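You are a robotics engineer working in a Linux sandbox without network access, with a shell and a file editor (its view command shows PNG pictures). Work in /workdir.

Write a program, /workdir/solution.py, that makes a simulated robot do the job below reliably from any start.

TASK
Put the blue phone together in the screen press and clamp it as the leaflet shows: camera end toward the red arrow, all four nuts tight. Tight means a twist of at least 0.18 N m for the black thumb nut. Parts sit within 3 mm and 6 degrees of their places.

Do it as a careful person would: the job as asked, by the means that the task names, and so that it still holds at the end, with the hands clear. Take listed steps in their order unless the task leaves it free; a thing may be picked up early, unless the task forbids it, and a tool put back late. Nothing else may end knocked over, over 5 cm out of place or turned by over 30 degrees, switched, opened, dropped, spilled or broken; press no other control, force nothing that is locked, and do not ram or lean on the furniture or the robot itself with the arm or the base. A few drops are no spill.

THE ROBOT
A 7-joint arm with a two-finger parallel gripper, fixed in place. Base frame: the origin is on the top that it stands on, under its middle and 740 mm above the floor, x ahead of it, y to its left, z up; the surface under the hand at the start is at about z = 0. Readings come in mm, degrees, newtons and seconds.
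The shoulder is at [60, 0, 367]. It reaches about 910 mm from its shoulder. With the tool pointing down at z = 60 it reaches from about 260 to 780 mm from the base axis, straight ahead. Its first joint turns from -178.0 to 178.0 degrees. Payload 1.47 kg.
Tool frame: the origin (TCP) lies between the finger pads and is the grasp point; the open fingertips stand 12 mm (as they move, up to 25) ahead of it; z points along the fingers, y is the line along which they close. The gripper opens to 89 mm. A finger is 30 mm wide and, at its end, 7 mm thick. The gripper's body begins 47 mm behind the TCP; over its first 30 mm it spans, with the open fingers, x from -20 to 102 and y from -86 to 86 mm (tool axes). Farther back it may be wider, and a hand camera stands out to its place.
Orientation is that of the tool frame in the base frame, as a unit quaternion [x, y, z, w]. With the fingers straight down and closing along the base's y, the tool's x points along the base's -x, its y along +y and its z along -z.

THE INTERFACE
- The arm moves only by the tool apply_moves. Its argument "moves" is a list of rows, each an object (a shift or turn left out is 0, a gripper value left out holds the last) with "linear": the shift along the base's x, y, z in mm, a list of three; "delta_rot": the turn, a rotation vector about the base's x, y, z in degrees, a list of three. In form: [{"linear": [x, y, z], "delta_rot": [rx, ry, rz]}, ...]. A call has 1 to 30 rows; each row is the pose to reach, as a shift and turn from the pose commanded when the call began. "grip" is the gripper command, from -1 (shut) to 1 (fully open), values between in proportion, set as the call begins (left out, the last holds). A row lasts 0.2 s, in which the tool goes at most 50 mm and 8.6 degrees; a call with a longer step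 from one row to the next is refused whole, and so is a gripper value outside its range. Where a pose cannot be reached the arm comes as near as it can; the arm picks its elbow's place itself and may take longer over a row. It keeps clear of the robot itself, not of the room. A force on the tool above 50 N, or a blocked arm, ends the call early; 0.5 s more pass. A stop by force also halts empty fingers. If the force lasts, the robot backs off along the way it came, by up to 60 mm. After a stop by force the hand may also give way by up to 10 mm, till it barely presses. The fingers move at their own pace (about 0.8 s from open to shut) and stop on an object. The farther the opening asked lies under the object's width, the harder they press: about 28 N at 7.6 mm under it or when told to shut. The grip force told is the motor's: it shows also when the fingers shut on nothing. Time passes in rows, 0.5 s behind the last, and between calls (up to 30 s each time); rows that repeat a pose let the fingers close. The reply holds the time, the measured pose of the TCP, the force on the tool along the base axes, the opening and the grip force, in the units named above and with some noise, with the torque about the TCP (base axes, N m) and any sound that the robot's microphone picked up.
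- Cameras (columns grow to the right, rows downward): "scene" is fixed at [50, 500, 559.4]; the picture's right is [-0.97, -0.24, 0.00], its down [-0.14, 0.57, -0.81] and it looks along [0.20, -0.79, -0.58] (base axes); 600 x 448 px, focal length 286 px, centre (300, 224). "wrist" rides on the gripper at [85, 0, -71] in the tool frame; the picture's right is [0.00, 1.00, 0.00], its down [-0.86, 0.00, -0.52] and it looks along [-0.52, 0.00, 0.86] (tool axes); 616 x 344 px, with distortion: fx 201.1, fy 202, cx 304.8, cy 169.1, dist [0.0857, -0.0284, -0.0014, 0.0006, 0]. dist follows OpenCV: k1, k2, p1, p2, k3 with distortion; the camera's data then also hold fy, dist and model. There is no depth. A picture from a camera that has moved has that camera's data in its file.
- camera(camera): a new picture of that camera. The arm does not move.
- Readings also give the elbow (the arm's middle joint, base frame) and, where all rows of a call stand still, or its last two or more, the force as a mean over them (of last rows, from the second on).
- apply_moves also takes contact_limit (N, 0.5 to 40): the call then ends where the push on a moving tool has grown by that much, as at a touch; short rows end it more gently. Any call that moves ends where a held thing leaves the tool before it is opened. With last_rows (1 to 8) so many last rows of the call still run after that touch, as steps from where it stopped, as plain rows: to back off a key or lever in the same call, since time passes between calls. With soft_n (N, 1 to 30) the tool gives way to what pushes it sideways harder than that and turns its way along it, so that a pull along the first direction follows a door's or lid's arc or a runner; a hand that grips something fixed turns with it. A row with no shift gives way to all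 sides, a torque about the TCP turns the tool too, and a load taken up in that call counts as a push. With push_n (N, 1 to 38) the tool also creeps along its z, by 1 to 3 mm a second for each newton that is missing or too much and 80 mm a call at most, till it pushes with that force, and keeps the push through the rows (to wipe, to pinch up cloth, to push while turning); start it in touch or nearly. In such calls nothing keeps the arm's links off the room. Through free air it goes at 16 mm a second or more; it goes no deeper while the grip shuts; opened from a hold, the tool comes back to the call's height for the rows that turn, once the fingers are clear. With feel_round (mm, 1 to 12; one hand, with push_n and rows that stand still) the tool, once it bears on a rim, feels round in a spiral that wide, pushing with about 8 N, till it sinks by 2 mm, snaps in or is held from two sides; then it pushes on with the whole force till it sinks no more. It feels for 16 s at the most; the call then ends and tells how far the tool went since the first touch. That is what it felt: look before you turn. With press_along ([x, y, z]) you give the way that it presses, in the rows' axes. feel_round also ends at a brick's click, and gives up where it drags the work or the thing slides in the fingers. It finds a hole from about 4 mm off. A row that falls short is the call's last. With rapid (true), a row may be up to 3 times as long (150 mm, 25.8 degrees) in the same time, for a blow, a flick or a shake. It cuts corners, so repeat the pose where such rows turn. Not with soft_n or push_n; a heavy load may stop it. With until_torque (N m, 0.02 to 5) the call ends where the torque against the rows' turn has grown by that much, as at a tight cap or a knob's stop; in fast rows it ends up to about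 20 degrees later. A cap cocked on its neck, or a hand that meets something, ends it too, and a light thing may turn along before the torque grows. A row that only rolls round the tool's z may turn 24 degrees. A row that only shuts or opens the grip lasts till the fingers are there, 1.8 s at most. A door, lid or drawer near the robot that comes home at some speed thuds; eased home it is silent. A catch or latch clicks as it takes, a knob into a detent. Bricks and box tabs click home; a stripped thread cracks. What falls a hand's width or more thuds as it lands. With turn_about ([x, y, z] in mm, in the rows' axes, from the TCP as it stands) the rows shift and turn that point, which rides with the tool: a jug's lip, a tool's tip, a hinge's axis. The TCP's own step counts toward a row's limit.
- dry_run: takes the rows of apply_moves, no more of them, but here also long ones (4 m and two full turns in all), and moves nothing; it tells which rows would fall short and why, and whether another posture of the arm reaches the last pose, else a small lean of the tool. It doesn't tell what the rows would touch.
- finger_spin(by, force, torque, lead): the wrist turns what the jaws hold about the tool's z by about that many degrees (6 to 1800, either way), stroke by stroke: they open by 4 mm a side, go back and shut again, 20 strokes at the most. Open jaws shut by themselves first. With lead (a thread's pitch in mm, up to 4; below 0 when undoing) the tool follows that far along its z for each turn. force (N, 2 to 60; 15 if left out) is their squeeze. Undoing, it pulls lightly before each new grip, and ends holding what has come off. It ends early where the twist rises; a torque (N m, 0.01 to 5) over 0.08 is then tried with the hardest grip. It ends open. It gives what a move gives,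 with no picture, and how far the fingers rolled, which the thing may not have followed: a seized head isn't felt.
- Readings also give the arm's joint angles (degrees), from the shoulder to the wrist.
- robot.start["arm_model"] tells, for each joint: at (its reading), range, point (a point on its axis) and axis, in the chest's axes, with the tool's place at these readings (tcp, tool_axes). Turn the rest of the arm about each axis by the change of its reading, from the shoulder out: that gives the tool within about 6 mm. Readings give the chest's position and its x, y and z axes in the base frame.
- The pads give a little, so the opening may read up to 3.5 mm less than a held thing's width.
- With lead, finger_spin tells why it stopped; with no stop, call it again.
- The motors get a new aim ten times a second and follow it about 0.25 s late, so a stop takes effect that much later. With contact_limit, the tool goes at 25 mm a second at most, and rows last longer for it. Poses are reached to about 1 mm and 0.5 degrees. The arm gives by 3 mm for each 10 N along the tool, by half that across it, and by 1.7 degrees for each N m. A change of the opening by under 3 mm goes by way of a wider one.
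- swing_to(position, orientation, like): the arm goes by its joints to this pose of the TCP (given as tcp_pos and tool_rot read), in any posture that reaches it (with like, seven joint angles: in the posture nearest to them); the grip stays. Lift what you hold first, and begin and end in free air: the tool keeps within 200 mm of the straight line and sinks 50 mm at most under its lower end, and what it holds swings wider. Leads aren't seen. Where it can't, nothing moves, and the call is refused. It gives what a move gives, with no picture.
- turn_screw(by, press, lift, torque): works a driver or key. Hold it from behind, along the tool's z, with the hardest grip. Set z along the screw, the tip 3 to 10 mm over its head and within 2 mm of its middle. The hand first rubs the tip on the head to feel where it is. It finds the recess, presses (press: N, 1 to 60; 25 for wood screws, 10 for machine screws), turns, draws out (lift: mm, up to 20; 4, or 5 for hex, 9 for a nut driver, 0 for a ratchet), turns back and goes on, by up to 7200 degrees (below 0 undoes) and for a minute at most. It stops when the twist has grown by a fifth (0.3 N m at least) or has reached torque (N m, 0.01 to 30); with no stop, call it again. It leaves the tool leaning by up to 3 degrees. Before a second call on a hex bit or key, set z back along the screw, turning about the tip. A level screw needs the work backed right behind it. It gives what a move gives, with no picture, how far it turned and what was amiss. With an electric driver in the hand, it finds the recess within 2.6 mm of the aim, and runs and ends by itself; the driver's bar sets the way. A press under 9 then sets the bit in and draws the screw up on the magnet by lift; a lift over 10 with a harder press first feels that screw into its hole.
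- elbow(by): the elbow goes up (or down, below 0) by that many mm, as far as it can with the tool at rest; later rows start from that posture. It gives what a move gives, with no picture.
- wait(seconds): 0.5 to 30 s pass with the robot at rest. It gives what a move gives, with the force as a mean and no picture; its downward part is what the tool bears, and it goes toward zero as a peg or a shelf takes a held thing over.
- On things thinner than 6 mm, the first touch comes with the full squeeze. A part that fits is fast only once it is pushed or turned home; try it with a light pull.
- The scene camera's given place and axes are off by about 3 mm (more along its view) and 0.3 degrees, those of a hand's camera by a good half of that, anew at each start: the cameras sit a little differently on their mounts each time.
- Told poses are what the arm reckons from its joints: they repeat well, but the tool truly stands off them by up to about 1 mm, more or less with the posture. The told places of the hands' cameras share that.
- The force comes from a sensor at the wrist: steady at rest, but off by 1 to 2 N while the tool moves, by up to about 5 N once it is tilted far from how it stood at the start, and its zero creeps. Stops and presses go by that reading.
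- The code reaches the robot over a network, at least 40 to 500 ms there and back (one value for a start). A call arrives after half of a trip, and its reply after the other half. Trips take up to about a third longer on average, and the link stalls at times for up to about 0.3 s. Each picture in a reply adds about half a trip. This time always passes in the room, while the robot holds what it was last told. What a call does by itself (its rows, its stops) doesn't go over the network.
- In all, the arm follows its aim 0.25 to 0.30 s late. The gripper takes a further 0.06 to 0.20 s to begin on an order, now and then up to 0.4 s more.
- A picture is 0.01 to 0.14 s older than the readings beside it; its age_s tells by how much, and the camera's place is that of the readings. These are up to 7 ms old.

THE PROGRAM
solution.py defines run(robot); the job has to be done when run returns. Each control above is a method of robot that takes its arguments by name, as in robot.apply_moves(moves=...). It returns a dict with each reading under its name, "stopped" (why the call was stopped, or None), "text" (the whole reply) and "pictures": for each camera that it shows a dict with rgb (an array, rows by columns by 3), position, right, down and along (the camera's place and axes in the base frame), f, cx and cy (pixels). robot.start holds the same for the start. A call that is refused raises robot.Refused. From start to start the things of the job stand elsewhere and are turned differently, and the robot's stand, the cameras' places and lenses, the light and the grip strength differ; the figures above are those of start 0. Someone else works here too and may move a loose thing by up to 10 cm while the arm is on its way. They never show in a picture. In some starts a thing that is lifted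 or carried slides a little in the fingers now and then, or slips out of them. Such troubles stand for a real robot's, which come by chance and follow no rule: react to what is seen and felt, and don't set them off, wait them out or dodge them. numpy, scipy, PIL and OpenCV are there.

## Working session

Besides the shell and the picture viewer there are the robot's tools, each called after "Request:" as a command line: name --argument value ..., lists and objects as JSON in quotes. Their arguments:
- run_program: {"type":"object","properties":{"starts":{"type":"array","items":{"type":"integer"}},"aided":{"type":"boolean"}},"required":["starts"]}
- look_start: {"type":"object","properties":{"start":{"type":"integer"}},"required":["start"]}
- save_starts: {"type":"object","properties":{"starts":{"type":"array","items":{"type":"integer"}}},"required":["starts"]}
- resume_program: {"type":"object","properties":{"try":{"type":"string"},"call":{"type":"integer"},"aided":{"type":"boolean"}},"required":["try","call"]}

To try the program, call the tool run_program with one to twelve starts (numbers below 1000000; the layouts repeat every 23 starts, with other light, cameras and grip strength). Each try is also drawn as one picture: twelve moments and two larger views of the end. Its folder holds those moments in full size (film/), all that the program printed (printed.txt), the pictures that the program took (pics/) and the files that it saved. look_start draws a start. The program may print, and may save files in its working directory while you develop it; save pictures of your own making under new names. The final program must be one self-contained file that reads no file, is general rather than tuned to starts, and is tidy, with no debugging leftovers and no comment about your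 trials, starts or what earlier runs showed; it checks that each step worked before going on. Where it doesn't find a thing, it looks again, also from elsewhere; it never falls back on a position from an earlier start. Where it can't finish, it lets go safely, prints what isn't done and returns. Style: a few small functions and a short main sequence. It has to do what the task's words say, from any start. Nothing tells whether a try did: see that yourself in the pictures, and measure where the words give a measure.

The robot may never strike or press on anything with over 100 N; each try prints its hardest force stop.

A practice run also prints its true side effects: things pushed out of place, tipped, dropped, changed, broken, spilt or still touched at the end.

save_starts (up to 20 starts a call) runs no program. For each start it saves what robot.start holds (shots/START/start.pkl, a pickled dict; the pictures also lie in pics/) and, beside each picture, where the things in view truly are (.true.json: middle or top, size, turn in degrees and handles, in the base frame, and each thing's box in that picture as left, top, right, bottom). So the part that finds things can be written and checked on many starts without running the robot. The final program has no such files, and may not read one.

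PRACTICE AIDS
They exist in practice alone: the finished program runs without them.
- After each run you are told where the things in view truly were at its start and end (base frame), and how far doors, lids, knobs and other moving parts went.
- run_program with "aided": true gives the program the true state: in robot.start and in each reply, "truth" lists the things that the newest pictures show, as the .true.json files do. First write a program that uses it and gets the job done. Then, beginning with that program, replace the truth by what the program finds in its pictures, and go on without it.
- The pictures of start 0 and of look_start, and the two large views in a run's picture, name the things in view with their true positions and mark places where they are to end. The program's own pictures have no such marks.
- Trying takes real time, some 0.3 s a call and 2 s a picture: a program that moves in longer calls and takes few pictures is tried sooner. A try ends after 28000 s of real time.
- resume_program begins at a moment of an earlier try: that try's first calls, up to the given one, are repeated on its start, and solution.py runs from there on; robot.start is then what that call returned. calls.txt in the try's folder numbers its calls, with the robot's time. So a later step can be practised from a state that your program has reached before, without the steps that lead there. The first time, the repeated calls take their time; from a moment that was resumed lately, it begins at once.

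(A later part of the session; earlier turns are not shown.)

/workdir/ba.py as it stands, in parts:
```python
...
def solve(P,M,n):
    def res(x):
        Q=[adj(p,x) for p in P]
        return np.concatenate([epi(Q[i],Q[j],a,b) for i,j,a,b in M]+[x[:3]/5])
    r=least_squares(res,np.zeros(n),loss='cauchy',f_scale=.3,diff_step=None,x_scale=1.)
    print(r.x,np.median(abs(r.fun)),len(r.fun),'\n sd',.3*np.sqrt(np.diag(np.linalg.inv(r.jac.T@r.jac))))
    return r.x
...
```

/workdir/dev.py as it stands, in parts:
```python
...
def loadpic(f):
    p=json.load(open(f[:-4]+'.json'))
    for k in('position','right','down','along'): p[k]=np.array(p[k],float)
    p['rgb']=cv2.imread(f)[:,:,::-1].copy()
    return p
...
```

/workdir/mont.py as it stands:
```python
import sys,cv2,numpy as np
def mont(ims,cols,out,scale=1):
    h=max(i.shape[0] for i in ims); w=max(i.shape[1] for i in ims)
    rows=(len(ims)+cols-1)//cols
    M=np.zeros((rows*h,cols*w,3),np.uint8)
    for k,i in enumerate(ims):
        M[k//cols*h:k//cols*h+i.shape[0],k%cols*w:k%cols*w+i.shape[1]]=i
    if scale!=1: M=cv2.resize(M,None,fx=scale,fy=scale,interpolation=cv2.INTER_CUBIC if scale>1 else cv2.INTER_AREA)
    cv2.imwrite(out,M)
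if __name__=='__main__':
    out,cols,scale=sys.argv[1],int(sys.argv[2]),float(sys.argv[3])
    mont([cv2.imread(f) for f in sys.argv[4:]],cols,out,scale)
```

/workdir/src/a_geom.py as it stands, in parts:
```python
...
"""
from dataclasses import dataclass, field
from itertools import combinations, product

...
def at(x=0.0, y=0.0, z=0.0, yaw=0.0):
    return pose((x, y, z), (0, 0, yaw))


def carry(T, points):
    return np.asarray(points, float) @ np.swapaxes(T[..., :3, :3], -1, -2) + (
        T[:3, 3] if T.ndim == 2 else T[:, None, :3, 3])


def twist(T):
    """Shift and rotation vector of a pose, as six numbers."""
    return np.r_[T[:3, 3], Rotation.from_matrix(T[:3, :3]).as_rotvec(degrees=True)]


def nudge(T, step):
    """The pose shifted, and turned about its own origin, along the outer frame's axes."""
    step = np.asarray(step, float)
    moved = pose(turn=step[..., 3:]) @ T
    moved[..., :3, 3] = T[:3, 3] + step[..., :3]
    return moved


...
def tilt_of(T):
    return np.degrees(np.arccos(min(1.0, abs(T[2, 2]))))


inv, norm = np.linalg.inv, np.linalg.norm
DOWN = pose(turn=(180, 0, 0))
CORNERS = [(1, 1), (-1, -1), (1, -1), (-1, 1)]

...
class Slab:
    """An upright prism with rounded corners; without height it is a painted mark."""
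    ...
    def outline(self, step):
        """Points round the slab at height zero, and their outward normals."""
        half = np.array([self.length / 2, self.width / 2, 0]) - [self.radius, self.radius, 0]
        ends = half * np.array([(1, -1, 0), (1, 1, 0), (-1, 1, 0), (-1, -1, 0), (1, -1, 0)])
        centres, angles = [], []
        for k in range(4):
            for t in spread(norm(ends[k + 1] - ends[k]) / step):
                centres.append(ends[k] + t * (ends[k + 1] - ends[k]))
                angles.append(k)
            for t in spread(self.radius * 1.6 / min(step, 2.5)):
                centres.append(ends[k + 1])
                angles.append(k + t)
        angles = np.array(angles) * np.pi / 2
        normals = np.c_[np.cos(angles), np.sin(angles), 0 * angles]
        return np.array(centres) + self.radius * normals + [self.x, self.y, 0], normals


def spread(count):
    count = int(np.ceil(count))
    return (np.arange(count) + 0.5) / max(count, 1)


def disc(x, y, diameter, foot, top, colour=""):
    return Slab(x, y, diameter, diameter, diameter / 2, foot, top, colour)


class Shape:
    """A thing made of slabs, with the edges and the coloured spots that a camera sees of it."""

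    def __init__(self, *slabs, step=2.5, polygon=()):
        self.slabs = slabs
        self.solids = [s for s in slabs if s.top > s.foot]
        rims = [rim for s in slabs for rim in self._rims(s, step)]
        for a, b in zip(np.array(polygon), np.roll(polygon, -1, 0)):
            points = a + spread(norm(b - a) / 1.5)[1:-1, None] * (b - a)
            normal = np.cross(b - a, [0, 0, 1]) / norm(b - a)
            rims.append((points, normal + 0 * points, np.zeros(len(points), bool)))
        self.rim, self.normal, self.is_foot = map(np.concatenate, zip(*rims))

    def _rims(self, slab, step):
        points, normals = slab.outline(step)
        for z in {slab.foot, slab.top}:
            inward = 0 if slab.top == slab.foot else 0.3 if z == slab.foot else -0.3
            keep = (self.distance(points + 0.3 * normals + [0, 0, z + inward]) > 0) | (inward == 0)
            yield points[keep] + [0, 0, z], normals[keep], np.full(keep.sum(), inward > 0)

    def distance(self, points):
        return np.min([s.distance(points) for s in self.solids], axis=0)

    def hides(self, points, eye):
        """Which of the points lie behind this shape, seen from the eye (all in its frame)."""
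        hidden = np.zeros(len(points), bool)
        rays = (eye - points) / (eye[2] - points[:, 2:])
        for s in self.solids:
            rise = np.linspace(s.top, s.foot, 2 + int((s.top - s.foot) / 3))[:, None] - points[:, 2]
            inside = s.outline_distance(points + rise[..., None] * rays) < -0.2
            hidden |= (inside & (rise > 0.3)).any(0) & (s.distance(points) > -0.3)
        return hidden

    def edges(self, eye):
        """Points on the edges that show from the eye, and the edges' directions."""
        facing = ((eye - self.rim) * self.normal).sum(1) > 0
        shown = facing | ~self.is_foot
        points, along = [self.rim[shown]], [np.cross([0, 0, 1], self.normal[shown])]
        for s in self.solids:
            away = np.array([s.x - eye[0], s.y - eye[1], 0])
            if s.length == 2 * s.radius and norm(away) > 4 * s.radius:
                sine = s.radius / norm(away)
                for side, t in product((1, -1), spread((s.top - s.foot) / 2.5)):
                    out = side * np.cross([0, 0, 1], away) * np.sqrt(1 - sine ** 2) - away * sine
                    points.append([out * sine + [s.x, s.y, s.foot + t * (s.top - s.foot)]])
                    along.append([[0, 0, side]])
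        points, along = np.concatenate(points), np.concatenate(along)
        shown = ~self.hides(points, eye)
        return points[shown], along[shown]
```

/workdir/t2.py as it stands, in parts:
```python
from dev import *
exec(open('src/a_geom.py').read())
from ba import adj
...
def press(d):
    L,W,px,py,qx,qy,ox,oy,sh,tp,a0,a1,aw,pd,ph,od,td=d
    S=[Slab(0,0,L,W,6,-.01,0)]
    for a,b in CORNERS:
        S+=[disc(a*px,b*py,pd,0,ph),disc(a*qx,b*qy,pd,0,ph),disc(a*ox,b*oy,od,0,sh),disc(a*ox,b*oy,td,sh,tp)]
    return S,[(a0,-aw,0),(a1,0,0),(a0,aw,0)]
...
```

View /workdir/tmp/a.png

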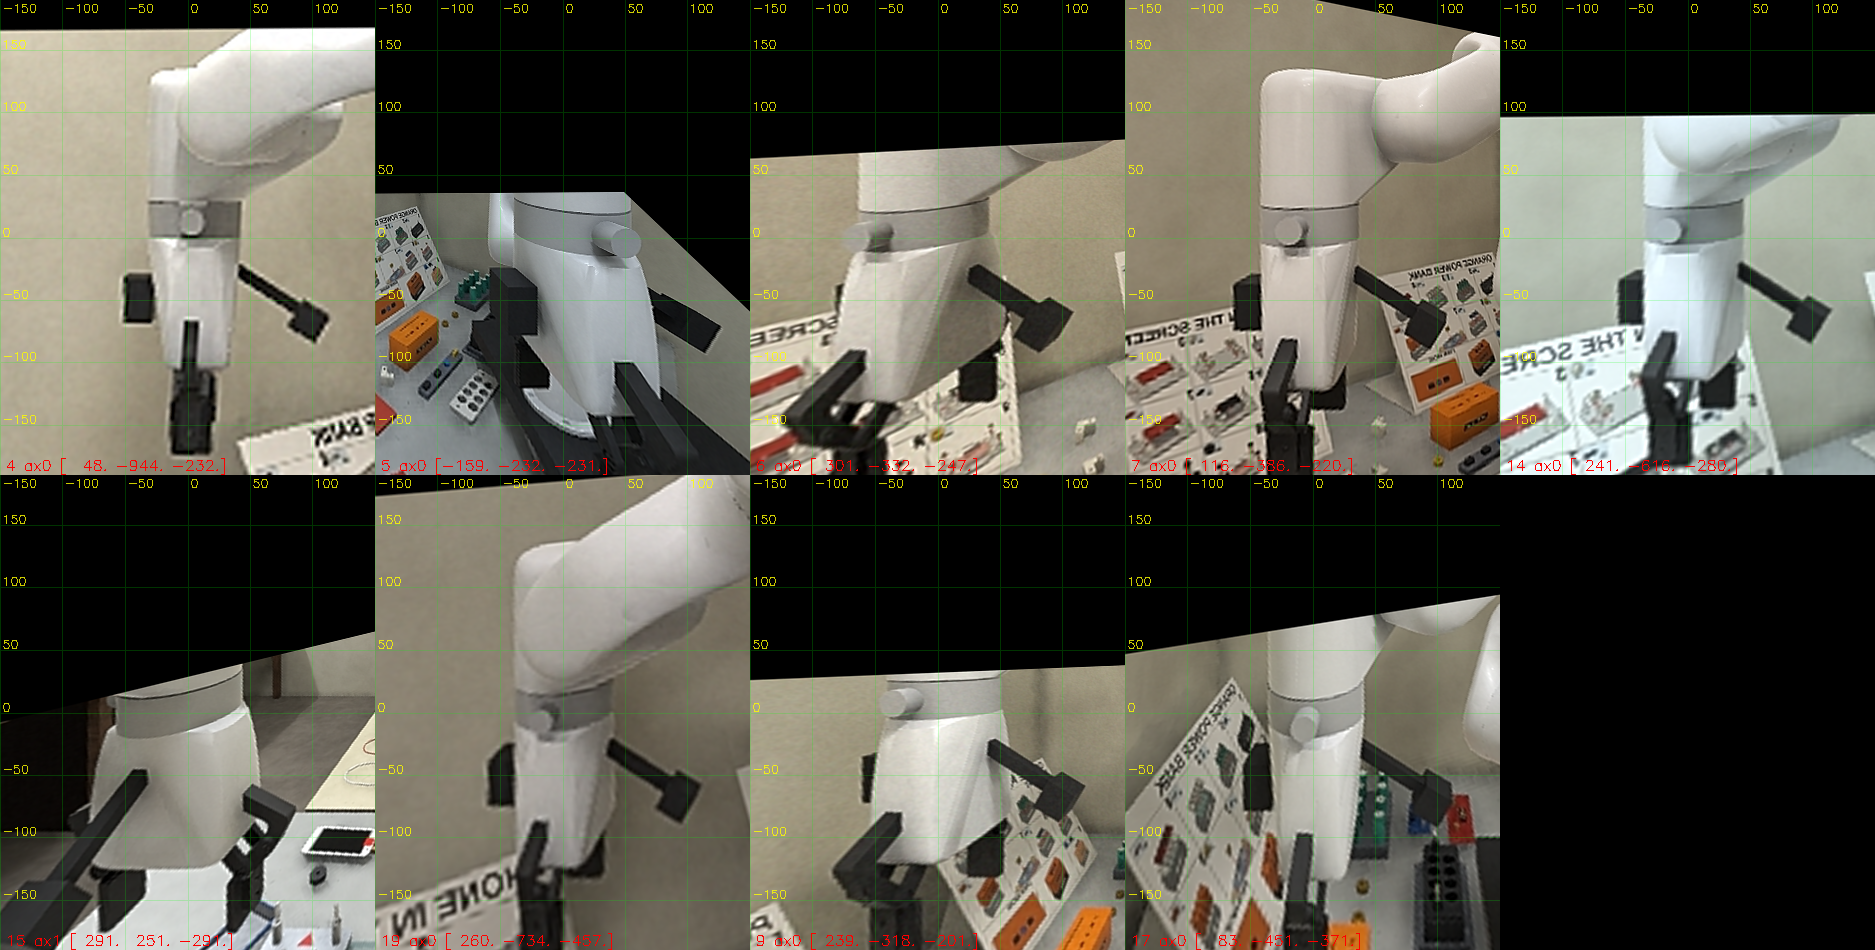

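```bash
cd /workdir; python3 - <<'E'
s=open('src/a_geom.py').read()
s=s[:s.index('class Shape:')]
s=s.replace("from dataclasses import dataclass, field\nfrom itertools import combinations, product","from copy import copy\nfrom dataclasses import dataclass, field\nfrom functools import cached_property\nfrom itertools import product")
s=s.replace('''        return np.array(centres) + self.radius * normals + [self.x, self.y, 0], normals
''','''        return np.array(centres) + self.radius * normals + [self.x, self.y, 0], normals

    def hides(self, points, eye):
        rays = (eye - points) / (eye[2] - points[:, 2:])
        levels = np.linspace(self.top, self.foot, 2 + int((self.top - self.foot) / 3))
        rise = levels[:, None] - points[:, 2]
        inside = self.outline_distance(points + rise[..., None] * rays) < -0.2
        ahead = rise * np.sign(eye[2] - points[:, 2]) > 0.3
        return (inside & ahead).any(0) & (self.distance(points) > -0.3)
''')
s+='''class Shape:
    """A body made of slabs, with the edges and the colours that a camera sees of it."""

    def __init__(self, *slabs, step=2.5, polygon=()):
        self.slabs = slabs
        self.solids = [s for s in slabs if s.top > s.foot]
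        self.colours = {s.colour: s.top for s in slabs if s.colour}
        rims = [rim for s in slabs for rim in self._rims(s, step)]
        for a, b in zip(np.array(polygon), np.roll(polygon, -1, 0)):
            points = a + spread(norm(b - a))[1:-1, None] * (b - a)
            normal = np.cross(b - a, [0, 0, 1]) / norm(b - a)
            rims.append((points, normal + 0 * points, np.zeros(len(points), bool)))
        self.rim, self.normal, self.is_foot = map(np.concatenate, zip(*rims))
        self.size = norm(self.rim[:, :2], axis=1).max()

    def _rims(self, slab, step):
        points, normals = slab.outline(step)
        for z in {slab.foot, slab.top}:
            inward = 0 if slab.top == slab.foot else 0.3 if z == slab.foot else -0.3
            keep = (self.distance(points + 0.3 * normals + [0, 0, z + inward]) > 0) | (inward == 0)
            yield points[keep] + [0, 0, z], normals[keep], np.full(keep.sum(), inward > 0)

    def distance(self, points):
        return np.min([s.distance(points) for s in self.solids], axis=0)

    def outline_distance(self, points):
        return np.min([s.outline_distance(points) for s in self.solids], axis=0)

    def hides(self, points, eye):
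        """Which of the points lie behind this shape, seen from the eye (all in its frame)."""
        return np.any([s.hides(points, eye) for s in self.solids], axis=0)

    def edges(self, eye):
        """Points on the edges that show from the eye, and the edges' directions."""
        facing = ((eye - self.rim) * self.normal).sum(1) > 0
        shown = facing | ~self.is_foot
        points, along = [self.rim[shown]], [np.cross([0, 0, 1], self.normal[shown])]
        for s in self.solids:
            away = np.array([s.x - eye[0], s.y - eye[1], 0])
            if s.length == 2 * s.radius and norm(away) > 2 * s.radius:
                sine = s.radius / norm(away)
                for side, t in product((1, -1), spread((s.top - s.foot) / 2.5)):
                    out = side * np.sqrt(1 - sine ** 2) * away[[1, 0, 2]] * [-1, 1, 0] - away * sine
                    points.append([out * sine + [s.x, s.y, s.foot + t * (s.top - s.foot)]])
                    along.append([[0, 0, side]])
        points, along = np.concatenate(points), np.concatenate(along)
        shown = ~self.hides(points, eye)
        return points[shown], along[shown]

    def pattern(self, colour, points):
        """Seen from above: 1 where the shape has this colour, -1 in a band round that, else 0."""
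        sign = np.zeros(points.shape[:-1])
        for s in self.slabs:
            if s.colour == colour:
                sign[s.outline_distance(points) < min(5, s.width / 2)] = -1
        for s in self.slabs:
            inside = s.outline_distance(points) < 0
            sign[inside] = 1 if s.colour == colour else -abs(sign[inside]) * bool(s.colour)
        return sign

    @cached_property
    def spots(self):
        """For each colour, sample points of its pattern with their signs."""
        found = {}
        for colour, z in self.colours.items():
            points = RANDOM.uniform(-1, 1, (40000, 3)) * [self.size + 5, self.size + 5, 0] + [0, 0, z]
            sign = self.pattern(colour, points)
            keep = np.r_[np.flatnonzero(sign > 0)[:120], np.flatnonzero(sign < 0)[:120]]
            found[colour] = points[keep], sign[keep]
        return found


def balanced(sign):
    """Weights that take the mean over the positive places less the mean over the negative ones."""
    return ((sign > 0) / max(1, (sign > 0).sum()) - (sign < 0) / max(1, (sign < 0).sum())).astype("f4")


@dataclass(eq=False)
class Kind:
    """A sort of thing, and how it is handled."""
    name: str
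    shape: Shape
    period: int = 360       # the turn after which it looks the same again
    grips: tuple = ()       # (x, y, direction of the tool's x, width) of the places to take it by
    bite: float = 1.5       # height of the fingertips above its underside when it is held
    top: float = 8          # height at which the gripped faces end
    entry: float = 0        # height above its seat at which it meets its guides


@dataclass(eq=False)
class Thing:
    kind: Kind
    pose: np.ndarray
    placed: bool = False
    failed: list = field(default_factory=list)      # grasps that did not get hold of it

    def local(self, points):
        return carry(inv(self.pose), points)


def across(width, *places):
    return tuple((x, 0, 0, width) for x in places)


def all_round(width):
    return tuple((0, 0, yaw, width) for yaw in range(0, 180, 15))


PRESS = Kind("press", Shape(
    Slab(0, 0, 204, 112, 6, 0, 12),
    *(disc(a * x, b * y, *size) for a, b in CORNERS for x, y, *size in (
        (52, 35.4, 5, 12, 21), (67, 20.4, 5, 12, 21), (86, 40, 12, 12, 38.5), (86, 40, 6, 38.5, 61.7))),
    step=3, polygon=((80, -11, 12), (98, 0, 12), (80, 11, 12))))
BLOCK = Kind("corner block", Shape(
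    Slab(0, 8, 28, 12, 0, 0, 22, "pale"), Slab(8, 0, 12, 28, 0, 0, 22, "pale"),
    disc(-7, 8, 6, 22, 22, "hole"), disc(8, -7, 6, 22, 22, "hole"), step=1.2),
    grips=((7, 0, 0, 28), (0, 7, 90, 28)), bite=6, top=22, entry=9)
PAD = Kind("press pad", Shape(Slab(0, 0, 120, 57, 4, 0, 8, "red")),
           period=180, grips=across(57, 0, 20, -20, 40, -40))
BODY = Kind("phone body", Shape(
    Slab(0, 0, 120, 57, 7, 0, 8, "blue"), Slab(0, 0, 116.4, 53.4, 5.2, 8, 8),
    Slab(-51, 0, 13, 47, 2, 6, 6, "dark"), Slab(20.3, 0, 2, 53, 0, 6, 6, "dark"),
    disc(50, 16, 9.6, 1.2, 1.2)),
    grips=across(57, 0, 20, -20, 40, -40))
BATTERY = Kind("battery", Shape(
    Slab(0, 0, 62, 46, 1.5, 0, 4.6, "dark"), Slab(28.4, 13.6, 5, 11, 0, 4.6, 4.6, "gold"), step=2),
    grips=across(46, 0, 15, -15) + ((0, 0, 90, 62),), bite=1, top=4.6)
BOARD = Kind("main board", Shape(
    Slab(0, 0, 36, 51, 4, 0, 1.6, "green"), Slab(-3.5, -7, 24, 27, 1, 1.6, 3.2, "metal"),
    Slab(10, 16.5, 10, 10, 1.5, 1.6, 5), step=2),
    grips=((0, 0, 0, 51), (0, 0, 90, 36)), bite=-1, top=1.6)
SCREEN = Kind("touch screen", Shape(
    Slab(0, 0, 120, 57, 7, 0, 2.4, "pale"), Slab(0, 0, 93.5, 51, 0, 2.4, 2.4, "dark"),
    Slab(51.5, 0, 15, 18, 2, 2.4, 2.4, "red")),
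    grips=across(57, 0, 20, -20, 40, -40), bite=-1.5, top=2.4)
PLATE = Kind("press plate", Shape(
    Slab(0, 0, 194, 104, 6, 0, 8, "glass"), Slab(0, 0, 64, 16, 4, 8, 32, "dark"), step=4),
    period=180, grips=across(16, 0), bite=13, top=32)
BUFFER = Kind("buffer", Shape(disc(0, 0, 18, 0, 9, "yellow"), disc(0, 0, 7, 9, 9), step=1),
              period=0, grips=all_round(18), top=9)
NUT = Kind("thumb nut", Shape(disc(0, 0, 25.7, 0, 14, "dark"), disc(0, 0, 6.6, 14, 14), step=1),
           period=0, grips=all_round(26), bite=3, top=14)
LEAFLET = Kind("leaflet", Shape(Slab(0, 0, 420, 300, 0, -1, 0), step=8))
'''
s=s.replace("CORNERS = [","RANDOM = np.random.default_rng(0)\nCORNERS = [")
open('src/a_geom.py','w').write(s)
E
cat > src/b_vision.py <<'E'


# ---------------------------------------------------------------- seeing

def ramp(value, low, high):
    return np.clip((value - low) / (high - low), 0, 1)


def sample(image, pixels, how=cv2.INTER_LINEAR):
    grid = pixels.astype("f4").reshape(-1, pixels.shape[-2], 2)
    return cv2.remap(image, grid, None, how).reshape(pixels.shape[:-1] + image.shape[2:])


def tip_depth(opening):
    """How far the fingertips stand ahead of the TCP; they swing on 55 mm links."""
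    return np.sqrt(55 ** 2 - (opening / 2 - 9) ** 2) - 30


def camera_pose(picture):
    T = np.eye(4)
    axes = np.array([picture["right"], picture["down"], picture["along"]]).T
    T[:3, :3], T[:3, 3] = Rotation.from_matrix(axes).as_matrix(), picture["position"]
    return T


class View:
    """A picture with its camera's pose, which is hand @ mount."""

    def __init__(self, picture, hand, mount, opening=None):
        self.rgb, self.hand, self.mount = np.asarray(picture["rgb"], "f4"), hand, mount
        self.focal = np.array([picture["f"], picture.get("fy", picture["f"])])
        self.centre = np.array([picture["cx"], picture["cy"]]) - 0.5
        self.lens = picture.get("dist", [0] * 5)
        self.clear = np.zeros(self.rgb.shape[:2], "f4")
        self.clear[2:-2, 2:-2] = 1
        if opening is not None:
            self._blank_gripper(opening)

    def _blank_gripper(self, opening):
        parts = [[(15.5, -0.6, 7.6, 0.6), (15.5, -0.6, 7.6, -18)],
                 [(15.5, -0.6, 12, -15), (15.5, -0.6, 12, -38)],
                 [(16, -0.6, 18, -37), (16, -0.6, 22, -50)],
                 [(12, -3, 20, -42), (12, -12, 60, -72)]]
        for part, side in product(parts, (1, -1)):
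            corners = [(s * x, side * (opening / 2 + y), tip_depth(opening) + z)
                       for x, *span, z in part for y in span for s in (1, -1)]
            hull = cv2.convexHull(self.project(carry(self.hand, corners)).round().astype("i4"))
            cv2.fillConvexPoly(self.clear, hull, 0)
        self.clear[int(self.project(carry(self.hand, (22, 0, -45)))[1]):] = 0

    @property
    def pose(self):
        return self.hand @ self.mount

    @property
    def eye(self):
        return self.pose[:3, 3]

    def project(self, points):
        p = (points - self.eye) @ self.pose[:3, :3]
        x, y = np.moveaxis(p[..., :2] / np.maximum(p[..., 2:], 1), -1, 0).clip(-9, 9)
        k1, k2, p1, p2, k3 = self.lens
        r = np.minimum(x * x + y * y, 3.4)
        gain = 1 + r * (k1 + r * (k2 + r * k3))
        bent = [x * gain + 2 * p1 * x * y + p2 * (r + 2 * x * x),
                y * gain + 2 * p2 * x * y + p1 * (r + 2 * y * y)]
        return np.stack(bent, -1) * self.focal + self.centre

    def on_level(self, pixels, z):
        """Where the rays through these pixels meet the level plane at z."""
        bent = ((pixels - self.centre) / self.focal).reshape(-1, 1, 2)
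        rays = cv2.undistortPoints(bent, np.eye(3), np.array(self.lens, float))[:, 0]
        rays = np.c_[rays, np.ones(len(rays))] @ self.pose[:3, :3].T
        return self.eye + rays * (z - self.eye[2]) / rays[:, 2:]

    def shows(self, points, others=()):
        shown = sample(self.clear, self.project(points)) > 0.99
        for other in others:
            if shown.any():
                shown[shown] = ~other.kind.shape.hides(other.local(points[shown]), other.local(self.eye))
        return shown

    @cached_property
    def smooth(self):
        return cv2.GaussianBlur(self.rgb, (0, 0), 0.6)

    @cached_property
    def maps(self):
        """How well each pixel fits each colour, judged against the grey of the bench top."""
        logs = np.log(self.smooth + 10)
        warmth, light = logs[..., 0] - logs[..., 2], logs.mean(2)
        lit = (self.clear > 0) & (light > np.percentile(light[self.clear > 0], 80) - 0.5)
        grey = lit & (abs(warmth - np.percentile(warmth[lit], 30)) < 0.05)
        red, green, blue = np.moveaxis(logs - np.median(logs[grey], 0), 2, 0)
        light, a, b = (red + green + blue) / 3, red - green, green - blue
        plain = ramp(np.hypot(a, b), 0.32, 0.2)
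        around = cv2.medianBlur((light[::3, ::3] * 80 + 170).clip(0, 255).astype("u1"), 27)
        around = (cv2.resize(around, light.shape[::-1]).astype("f4") - 170) / 80
        pits = cv2.morphologyEx(light, cv2.MORPH_BLACKHAT, cv2.getStructuringElement(cv2.MORPH_ELLIPSE, (17, 17)))
        slope = np.hypot(*(norm(cv2.Sobel(logs, -1, *axis), axis=2) for axis in ((1, 0), (0, 1)))) / 8
        maps = dict(
            red=ramp(a, 0.35, 0.6) * ramp(b, 0.7, 0.45),
            yellow=ramp(b, 0.45, 0.75) * ramp(a, 0.45, 0.3),
            gold=ramp(b, 0.12, 0.25) * ramp(a, 0.45, 0.3) * ramp(a, 0, 0.06),
            blue=ramp(a + b, -0.2, -0.45) * ramp(b, -0.05, -0.15),
            green=ramp(a, -0.12, -0.25) * ramp(b, 0.03, 0.12),
            glass=ramp(b - a, 0.02, 0.06) * ramp(a, -0.01, -0.05) * plain,
            dark=ramp(light, -0.4, -0.7) * plain,
            metal=ramp(light, -0.7, -0.4) * plain,
            pale=ramp(light - np.maximum(around, -0.3), 0.03, 0.18) * plain,
            hole=ramp(pits, 0.15, 0.5),
            bare=ramp(abs(light + 0.1), 0.4, 0.3) * ramp(np.hypot(a, b), 0.1, 0.07),
            edge=cv2.GaussianBlur(slope / (slope + 0.08), (0, 0), 0.7))
        return {name: (image * self.clear).astype("f4") for name, image in maps.items()}

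    def find_edges(self, points, along, window):
        """For each point: the nearest strong edge's pixel, the normal there, and a weight."""
        pixels = self.project(points)
        tangent = self.project(points + along) - pixels
        tangent /= norm(tangent, axis=1, keepdims=True) + 1e-9
        normal = tangent[:, ::-1] * [1, -1]
        offsets = np.arange(-window - 1.5, window + 1.6, 0.5)
        line = pixels[:, None] + offsets[:, None] * normal[:, None]
        profile = np.mean([sample(self.smooth, line + k * tangent[:, None], cv2.INTER_CUBIC) for k in (-1, 0, 1)], 0)
        slope = norm(profile[:, 2:] - profile[:, :-2], axis=2)
        before, peak, after, offsets = slope[:, :-2], slope[:, 1:-1], slope[:, 2:], offsets[2:-2]
        merit = ((peak >= before) & (peak >= after)) * np.sqrt(peak) * np.exp(-(offsets / window) ** 2)
        merit *= sample(self.clear, line[:, 2:-2]) > 0.99
        best = np.arange(len(points)), merit.argmax(1)
        bend = np.minimum(before[best] - 2 * peak[best] + after[best], -1e-6)
        shift = offsets[best[1]] + np.clip((before[best] - after[best]) / bend / 4, -0.3, 0.3)
        return pixels + shift[:, None] * normal, normal, ramp(peak[best], 3, 16) * (merit[best] > 0)


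def seen_edges(thing, view, others):
    points, along = thing.kind.shape.edges(thing.local(view.eye))
    shown = view.shows(carry(thing.pose, points), others)
    return points[shown], along[shown]


def edge_equations(thing, view, others, window):
    """Pixel errors of the model's edges, their weights, and how they change per mm along each axis."""
    points, along = seen_edges(thing, view, others)
    points = carry(thing.pose, points)
    if not len(points):
        return points, np.zeros(0), np.zeros(0), points
    found, normal, weight = view.find_edges(points, along @ thing.pose[:3, :3].T, window)
    pixels = view.project(points)
    slope = np.array([((view.project(points + axis) - pixels) * normal).sum(1) for axis in np.eye(3) / 10]).T
    error = ((found - pixels) * normal).sum(1)
    return points, error, weight / (1 + (error / (0.4 * window)) ** 2), 10 * slope


def fit_edges(thing, views, doubt, others=(), prior=None, windows=(2.5, 2, 1.5, 1.5, 1, 1, 1)):
    """Pulls the thing's pose onto the edges in the views; returns the share of its edges found."""
    prior, stiffness = thing.pose if prior is None else prior, 1 / np.square(doubt)
    for window in windows:
        equations = [edge_equations(thing, view, others, window) for view in views]
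        points, error, weight, slope = map(np.concatenate, zip(*equations))
        J = np.c_[slope, np.radians(np.cross(points - thing.pose[:3, 3], slope))]
        off = np.r_[(thing.pose - prior)[:3, 3], twist(thing.pose @ inv(prior))[3:]]
        step = np.linalg.solve(J.T * weight @ J + np.diag(stiffness), J.T @ (weight * error) - stiffness * off)
        thing.pose = nudge(thing.pose, step)
    return (weight > 0.2).sum() / max(len(weight), 30)


def colour_probes(thing, view, others):
    """For each colour of the thing, the points to test in this view and their weights."""
    shape, eye = thing.kind.shape, thing.local(view.eye)
    for colour, (points, sign) in shape.spots.items():
        keep = view.shows(carry(thing.pose, points), others)
        for s in shape.solids:
            if s.colour == colour:
                keep &= ~s.hides(eye + 1.5 * (points - eye), eye) | (s.outline_distance(points) < 0)
        if (sign[keep] > 0).sum() > 10:
            yield colour, points[keep], balanced(sign[keep])


def likeness(thing, views, others=()):
    """From 0 to 1: how well the colours of the thing show where its pose says they should."""
    scores = {}
    for view in views:
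        for colour, points, weights in colour_probes(thing, view, others):
            score = sample(view.maps[colour], view.project(carry(thing.pose, points))) @ weights
            scores.setdefault(colour, []).append(score)
    means = [max(np.mean(s), 0.03) for s in scores.values()]
    return float(np.exp(np.mean(np.log(means)))) if means else 0.0


def search_pose(thing, views, doubt, others=(), ignore=""):
    """Moves the thing to the pose nearby that fits colours and edges best (cross-entropy search)."""
    probes = []
    for view in views:
        colours = [p for p in colour_probes(thing, view, others) if p[0] != ignore]
        probes += [(view, colour, points, weights / len(colours)) for colour, points, weights in colours]
        points = seen_edges(thing, view, others)[0]
        if len(points):
            probes.append((view, "edge", points, np.full(len(points), 1.5 / max(len(points), 30))))
    mean, cover = np.zeros(6), np.eye(6)
    for count in (900, 400, 300, 200, 200, 200, 200):
        steps = RANDOM.multivariate_normal(mean, cover, count)
        poses = nudge(thing.pose, steps * doubt)
        score = -0.01 * (steps ** 2).sum(1)
        for view, name, points, weights in probes:
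            score += sample(view.maps[name], view.project(carry(poses, points))) @ weights / len(views)
        best = steps[np.argsort(-score)[:25]]
        mean, cover = best[:8].mean(0), 0.8 * np.cov(best.T) + 0.2 * cover
    thing.pose = nudge(thing.pose, mean * doubt)


def mosaic(views, name, grid, others=()):
    """A colour map laid out on a grid of points, each taken from the views most nearly above it."""
    total, weights = np.zeros(grid.shape[:2]), np.zeros(grid.shape[:2])
    for view in views:
        rays = view.eye - grid
        weight = (rays[..., 2] / norm(rays, axis=2)) ** 24 * view.shows(grid, others)
        total += weight * sample(view.maps[name], view.project(grid))
        weights += weight
    return (total / (weights + 1e-12)).astype("f4")


def square_grid(half, step):
    line = np.arange(-(half // step), half // step + 1) * step
    return np.stack([*np.meshgrid(line, line), np.zeros((len(line),) * 2)], -1)


def spot(kind, views, middle, half, count, others=(), within=None):
    """Rough poses of the likeliest things of this kind lying flat in a square round the middle."""
    shape = kind.shape
    step = 1.25 if shape.size < 25 else 2.0
    grid, patch = square_grid(half + shape.size, step) + middle, square_grid(shape.size + 6, step)
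    maps = {c: mosaic(views, c, grid + [0, 0, z], others) for c, z in shape.colours.items()}
    best, turn = np.zeros(grid.shape[:2], "f4"), np.zeros(grid.shape[:2])
    for yaw in range(0, kind.period or 1, 5 if shape.size > 50 else 12):
        local = carry(at(yaw=-yaw), patch)
        score = np.prod([np.maximum(cv2.filter2D(image, -1, balanced(shape.pattern(c, local))), 0.04)
                         for c, image in maps.items()], 0)
        turn[score > best], best = yaw, np.maximum(best, score)
    if within:
        best *= within(grid)
    for _ in range(count):
        cell = np.unravel_index(best.argmax(), best.shape)
        if best[cell] ** (1 / len(maps)) < 0.17:
            return
        yield Thing(kind, at(*grid[cell], turn[cell]))
        cv2.circle(best, (int(cell[1]), int(cell[0])), int(min(shape.size + 4, 40) / step), 0, -1)


def measure(thing, views, others=()):
    """Turns a rough pose into an exact one; returns how sure that is, from 0 to 1."""
    lean = 12 if thing.kind in (BATTERY, BOARD) else 1 if thing.kind is PLATE else 4
    doubt = np.array([3, 3, 4, lean, lean, 5 if thing.kind.period else 0.01])
    tries = []
    for flip in (0, 180) if thing.kind in (BATTERY, BOARD, BODY) else (0,):
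        guess = Thing(thing.kind, thing.pose @ at(yaw=flip))
        search_pose(guess, views, doubt, others)
        edges = fit_edges(guess, views, doubt, others)
        tries.append((np.sqrt(edges * likeness(guess, views, others)), guess.pose))
    sureness, thing.pose = max(tries, key=lambda t: t[0])
    return sureness


def spot_press(view):
    """(Score, pose) for each red speck that may be the arrow on the press's plain metal base."""
    _, _, stats, middles = cv2.connectedComponentsWithStats((view.maps["red"] > 0.3).astype("u1"))
    logs, line = np.log(view.rgb + 10), np.linspace(-1, 1, 25)
    for middle, area in zip(middles[1:], stats[1:, 4]):
        arrow, right, below = view.on_level(middle + [(0, 0), (1, 0), (0, 1)], 12)
        if not 50 < area * norm(np.cross(right - arrow, below - arrow)) < 350 or norm(arrow) > 900:
            continue
        poses = pose(arrow, np.arange(0, 360, 1.5)[:, None] * [0, 0, 1]) @ at(-86, 0, -12)

        def colours(x, y):
            points = np.stack(np.broadcast_arrays(x, y, 12), -1).reshape(-1, 3)
            return sample(logs, view.project(carry(poses, points)))

        steps = [colours(90 * line, s * 53) - colours(90 * line, s * 59) for s in (1, -1)]
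        steps += [colours(s * 99, 45 * line) - colours(s * 105, 45 * line) for s in (1, -1)]
        face = colours(np.linspace(-90, 65, 20)[:, None], np.linspace(-48, 48, 10))
        tint, light = face - face.mean(2, keepdims=True), face.mean(2)
        score = (ramp(norm(steps, axis=3), 0, 0.25).mean((0, 2))
                 - 8 * norm(tint - np.median(tint, 1)[:, None], axis=2).mean(1)
                 - 3 * abs(light[:, 10:] - light[:, :-10]).mean(1))
        yield score.max(), poses[score.argmax()]


def calibrate(press, views):
    """Fits the press's pose and the camera's place on the hand together; returns the latter."""
    stiffness, moved = 1 / np.square([50, 50, 0.01, 0.02, 0.02, 20, 2, 2, 3, 0.2, 0.2, 0.2]), np.zeros(12)
    for window in (6, 5, 4, 3, 3, 2, 2, 1.5, 1.5, 1, 1):
        normal, pull = np.diag(stiffness), -stiffness * moved
        for view in views:
            points, error, weight, slope = edge_equations(press, view, (), window)
            levers = [np.radians(np.cross(points - origin, slope)) for origin in (press.pose[:3, 3], view.eye)]
            J = np.c_[slope, levers[0], -slope @ view.hand[:3, :3], -levers[1] @ view.hand[:3, :3]]
            normal, pull = normal + J.T * weight @ J, pull + J.T @ (weight * error)
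        step = np.linalg.solve(normal, pull)
        moved += step
        press.pose = nudge(press.pose, step[:6])
        for view in views:
            view.mount = nudge(view.mount, step[6:])
    return views[0].mount
E
cat > off.py <<'E'
from dev import *
import time
for f in sorted(glob.glob('src/[a-y]_*.py')): exec(compile(open(f).read(),f,'exec'))
_d=pickle.load(open('shots/0/start.pkl','rb'))
M0=np.eye(4);M0[:3,:3]=np.array([[0,1,0],[-.8558,0,-.5173],[-.5173,0,.8558]]).T;M0[:3,3]=[85.2,0,-70.8]
def mkview(f,op=89,corr=np.zeros(6)):
    p=loadpic(f);return View(p,camera_pose(p)@inv(M0),nudge(M0,corr),op)
def overlay(view,ths,sc=3,crop=None,text='',others=()):
    im=view.rgb[:,:,::-1].copy();im[view.clear==0]=im[view.clear==0]*.8+[50,0,50]
    im=cv2.resize(im.clip(0,255).astype('u1'),None,fx=sc,fy=sc,interpolation=cv2.INTER_CUBIC)
    for t in ths:
        for u in view.project(carry(t.pose,seen_edges(t,view,others)[0])): cv2.circle(im,tuple(int(round(x)) for x in (u+.5)*sc-.5),1 if sc>2 else 0,(0,255,0),-1)
    if crop:
        c=(view.project(carry(ths[0].pose,[0,0,5]))*sc).astype(int)
        im=cv2.getRectSubPix(im,(crop,crop),(float(c[0]),float(c[1])))
    cv2.putText(im,text,(3,14),0,.5,(0,255,255),1)
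    return im
KINDS=dict(block=BLOCK,pad=PAD,body=BODY,battery=BATTERY,board=BOARD,screen=SCREEN,plate=PLATE,buffer=BUFFER,nut=NUT)
E
cat > t3.py <<'E'
from off import *
fs=sorted(glob.glob('runs/005_start11/pics/*_wrist.png'))[9:15]+[sorted(glob.glob('runs/007_start11/pics/*_wrist.png'))[k] for k in (29,30)]
V=[mkview(f) for f in fs];press=Thing(PRESS,max(spot_press(V[1]),key=lambda t:t[0])[1]);print(twist(press.pose))
t=time.time();M=calibrate(press,V);corr=np.r_[(M-M0)[:3,3],twist(M@inv(M0))[3:]];print(twist(press.pose),corr,time.time()-t)
fs=sorted(glob.glob('runs/007_start11/pics/*_wrist.png'))[9:]
ims=[]
for n,ks,c in (('body',(0,1),(82,-484)),('body',(2,3),(82,-484)),('screen',(4,5),(240,-606)),('battery',(8,9),(261,-518)),('board',(10,11),(426,-602)),('board',(12,13),(426,-602)),('block',(14,15),(356,-68)),('block',(16,17),(356,-68)),('buffer',(18,19),(149,-380)),('plate',(20,21),(397,-354)),('nut',(24,25),(355,-668)),('pad',(14,15),(268,-189))):
    V=[mkview(fs[k],corr=corr) for k in ks];t=time.time()
    for i,th in enumerate(spot(KINDS[n],V,(*c,0),100,2)):
        r=twist(th.pose);t1=time.time();s=measure(th,V);print(n,c,r[[0,1,5]],twist(th.pose),'%.2f like %.2f tilt %.1f'%(s,likeness(th,V),tilt_of(th.pose)),'t %.1f %.1f'%(t1-t,time.time()-t1))
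        if i==0: ims.append(overlay(V[0],[th],crop=450,text=n))
mont(ims,4,'tmp/a.png')
E
python3 t3.py
```

```text
[ 240.08 -353.93    0.     -0.     -0.    -90.  ]
[ 240.8  -354.76   -0.     -0.01   -0.02  -89.8 ] [-0.22 -0.18 -2.7  -0.06  0.03 -0.03] 0.6831207275390625
body (82, -484) [  84. -484. -160.] [  83.31 -484.1    -0.44   -1.76   -0.96 -161.35] 0.82 like 0.91 tilt 1.4 t 0.4 0.5
body (82, -484) [ 120. -506.  -75.] [ 121.96 -503.11   -1.55    0.8    -3.42  -72.9 ] 0.36 like 0.48 tilt 3.3 t 0.9 0.3
body (82, -484) [  82. -484. -160.] [  82.83 -483.98   -0.8    -0.79    0.91 -161.85] 0.79 like 0.86 tilt 0.8 t 0.4 0.4
body (82, -484) [ 120. -506.  -75.] [ 122.99 -503.15   -3.63    2.09   -2.06  -72.7 ] 0.28 like 0.42 tilt 2.7 t 0.8 0.5
screen (240, -606) [ 246. -602.   -5.] [ 241.04 -604.93    8.39   -0.04   -0.18   -1.77] 0.89 like 0.89 tilt 0.2 t 0.5 0.3
screen (240, -606) [ 348. -596. -170.] [ 344.51 -596.      1.35   -8.53    3.9  -169.51] 0.19 like 0.18 tilt 6.3 t 0.7 0.2
battery (261, -518) [ 263. -516.  -84.] [ 261.9  -517.47   -0.92    0.66   -0.9   -79.14] 0.85 like 0.80 tilt 1.0 t 0.1 0.3
battery (261, -518) [ 255. -556.    0.] [ 254.23 -554.99    2.74  -10.44   -4.75   -0.26] 0.19 like 0.10 tilt 11.5 t 0.5 0.3
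board (426, -602) [ 426. -602.  -72.] [ 426.79 -601.45   -1.39    1.44    1.17  -78.24] 0.62 like 0.64 tilt 1.7 t 0.1 0.4
board (426, -602) [ 458. -594.  108.] [ 457.1  -594.44   -2.04    5.93   10.19  105.16] 0.24 like 0.26 tilt 10.2 t 0.5 0.3
board (426, -602) [ 428. -602.  -72.] [ 427.04 -601.18   -1.51    1.94    0.42  -78.55] 0.80 like 0.79 tilt 1.8 t 0.1 0.3
board (426, -602) [ 456. -586.   96.] [ 458.05 -595.02   -0.64    0.22    1.04  101.21] 0.31 like 0.28 tilt 0.9 t 0.5 0.4
block (356, -68) [ 356.    -66.75 -144.  ] [ 355.09  -67.36   -1.44   -1.03   -0.13 -138.91] 0.84 like 0.84 tilt 0.8 t 0.2 0.2
block (356, -68) [ 297.25 -149.25   36.  ] [ 296.59 -149.96   -1.84    0.48    3.31   40.56] 0.20 like 0.23 tilt 3.3 t 0.4 0.1
block (356, -68) [ 356.    -66.75 -144.  ] [ 355.85  -67.3    -1.13    0.26   -0.2  -138.98] 0.86 like 0.80 tilt 0.3 t 0.2 0.2
block (356, -68) [ 469.75 -139.25  -60.  ] [ 469.84 -140.68   -3.01   -3.49    3.21  -52.61] 0.27 like 0.31 tilt 4.6 t 0.3 0.1
buffer (149, -380) [ 150.25 -380.      0.  ] [ 149.52 -380.39   -0.65    0.72    0.36    0.  ] 0.94 like 0.93 tilt 0.8 t 0.1 0.1
plate (397, -354) [ 399. -354.   95.] [ 398.08 -353.56   -0.47    0.14    0.42   92.42] 0.73 like 0.65 tilt 0.4 t 0.3 0.2
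nut (355, -668) [ 358.75 -670.5     0.  ] [ 361.17 -673.31   -2.52    1.41    0.41    0.01] 0.73 like 0.93 tilt 1.5 t 0.1 0.1
nut (355, -668) [ 427.5 -555.5    0. ] [ 434.91 -547.12   -0.84   -0.47    1.94    0.02] 0.67 like 0.64 tilt 2.0 t 0.1 0.1
pad (268, -189) [246. -71.  20.] [241.8  -72.22  -1.02   0.08   0.06  19.48] 0.94 like 0.95 tilt 0.1 t 0.1 0.1
pad (268, -189) [ 274. -191.    0.] [ 268.3  -193.15   -3.51   -0.54   -2.38   -6.79] 0.87 like 0.99 tilt 2.4 t 0.2 0.1
```

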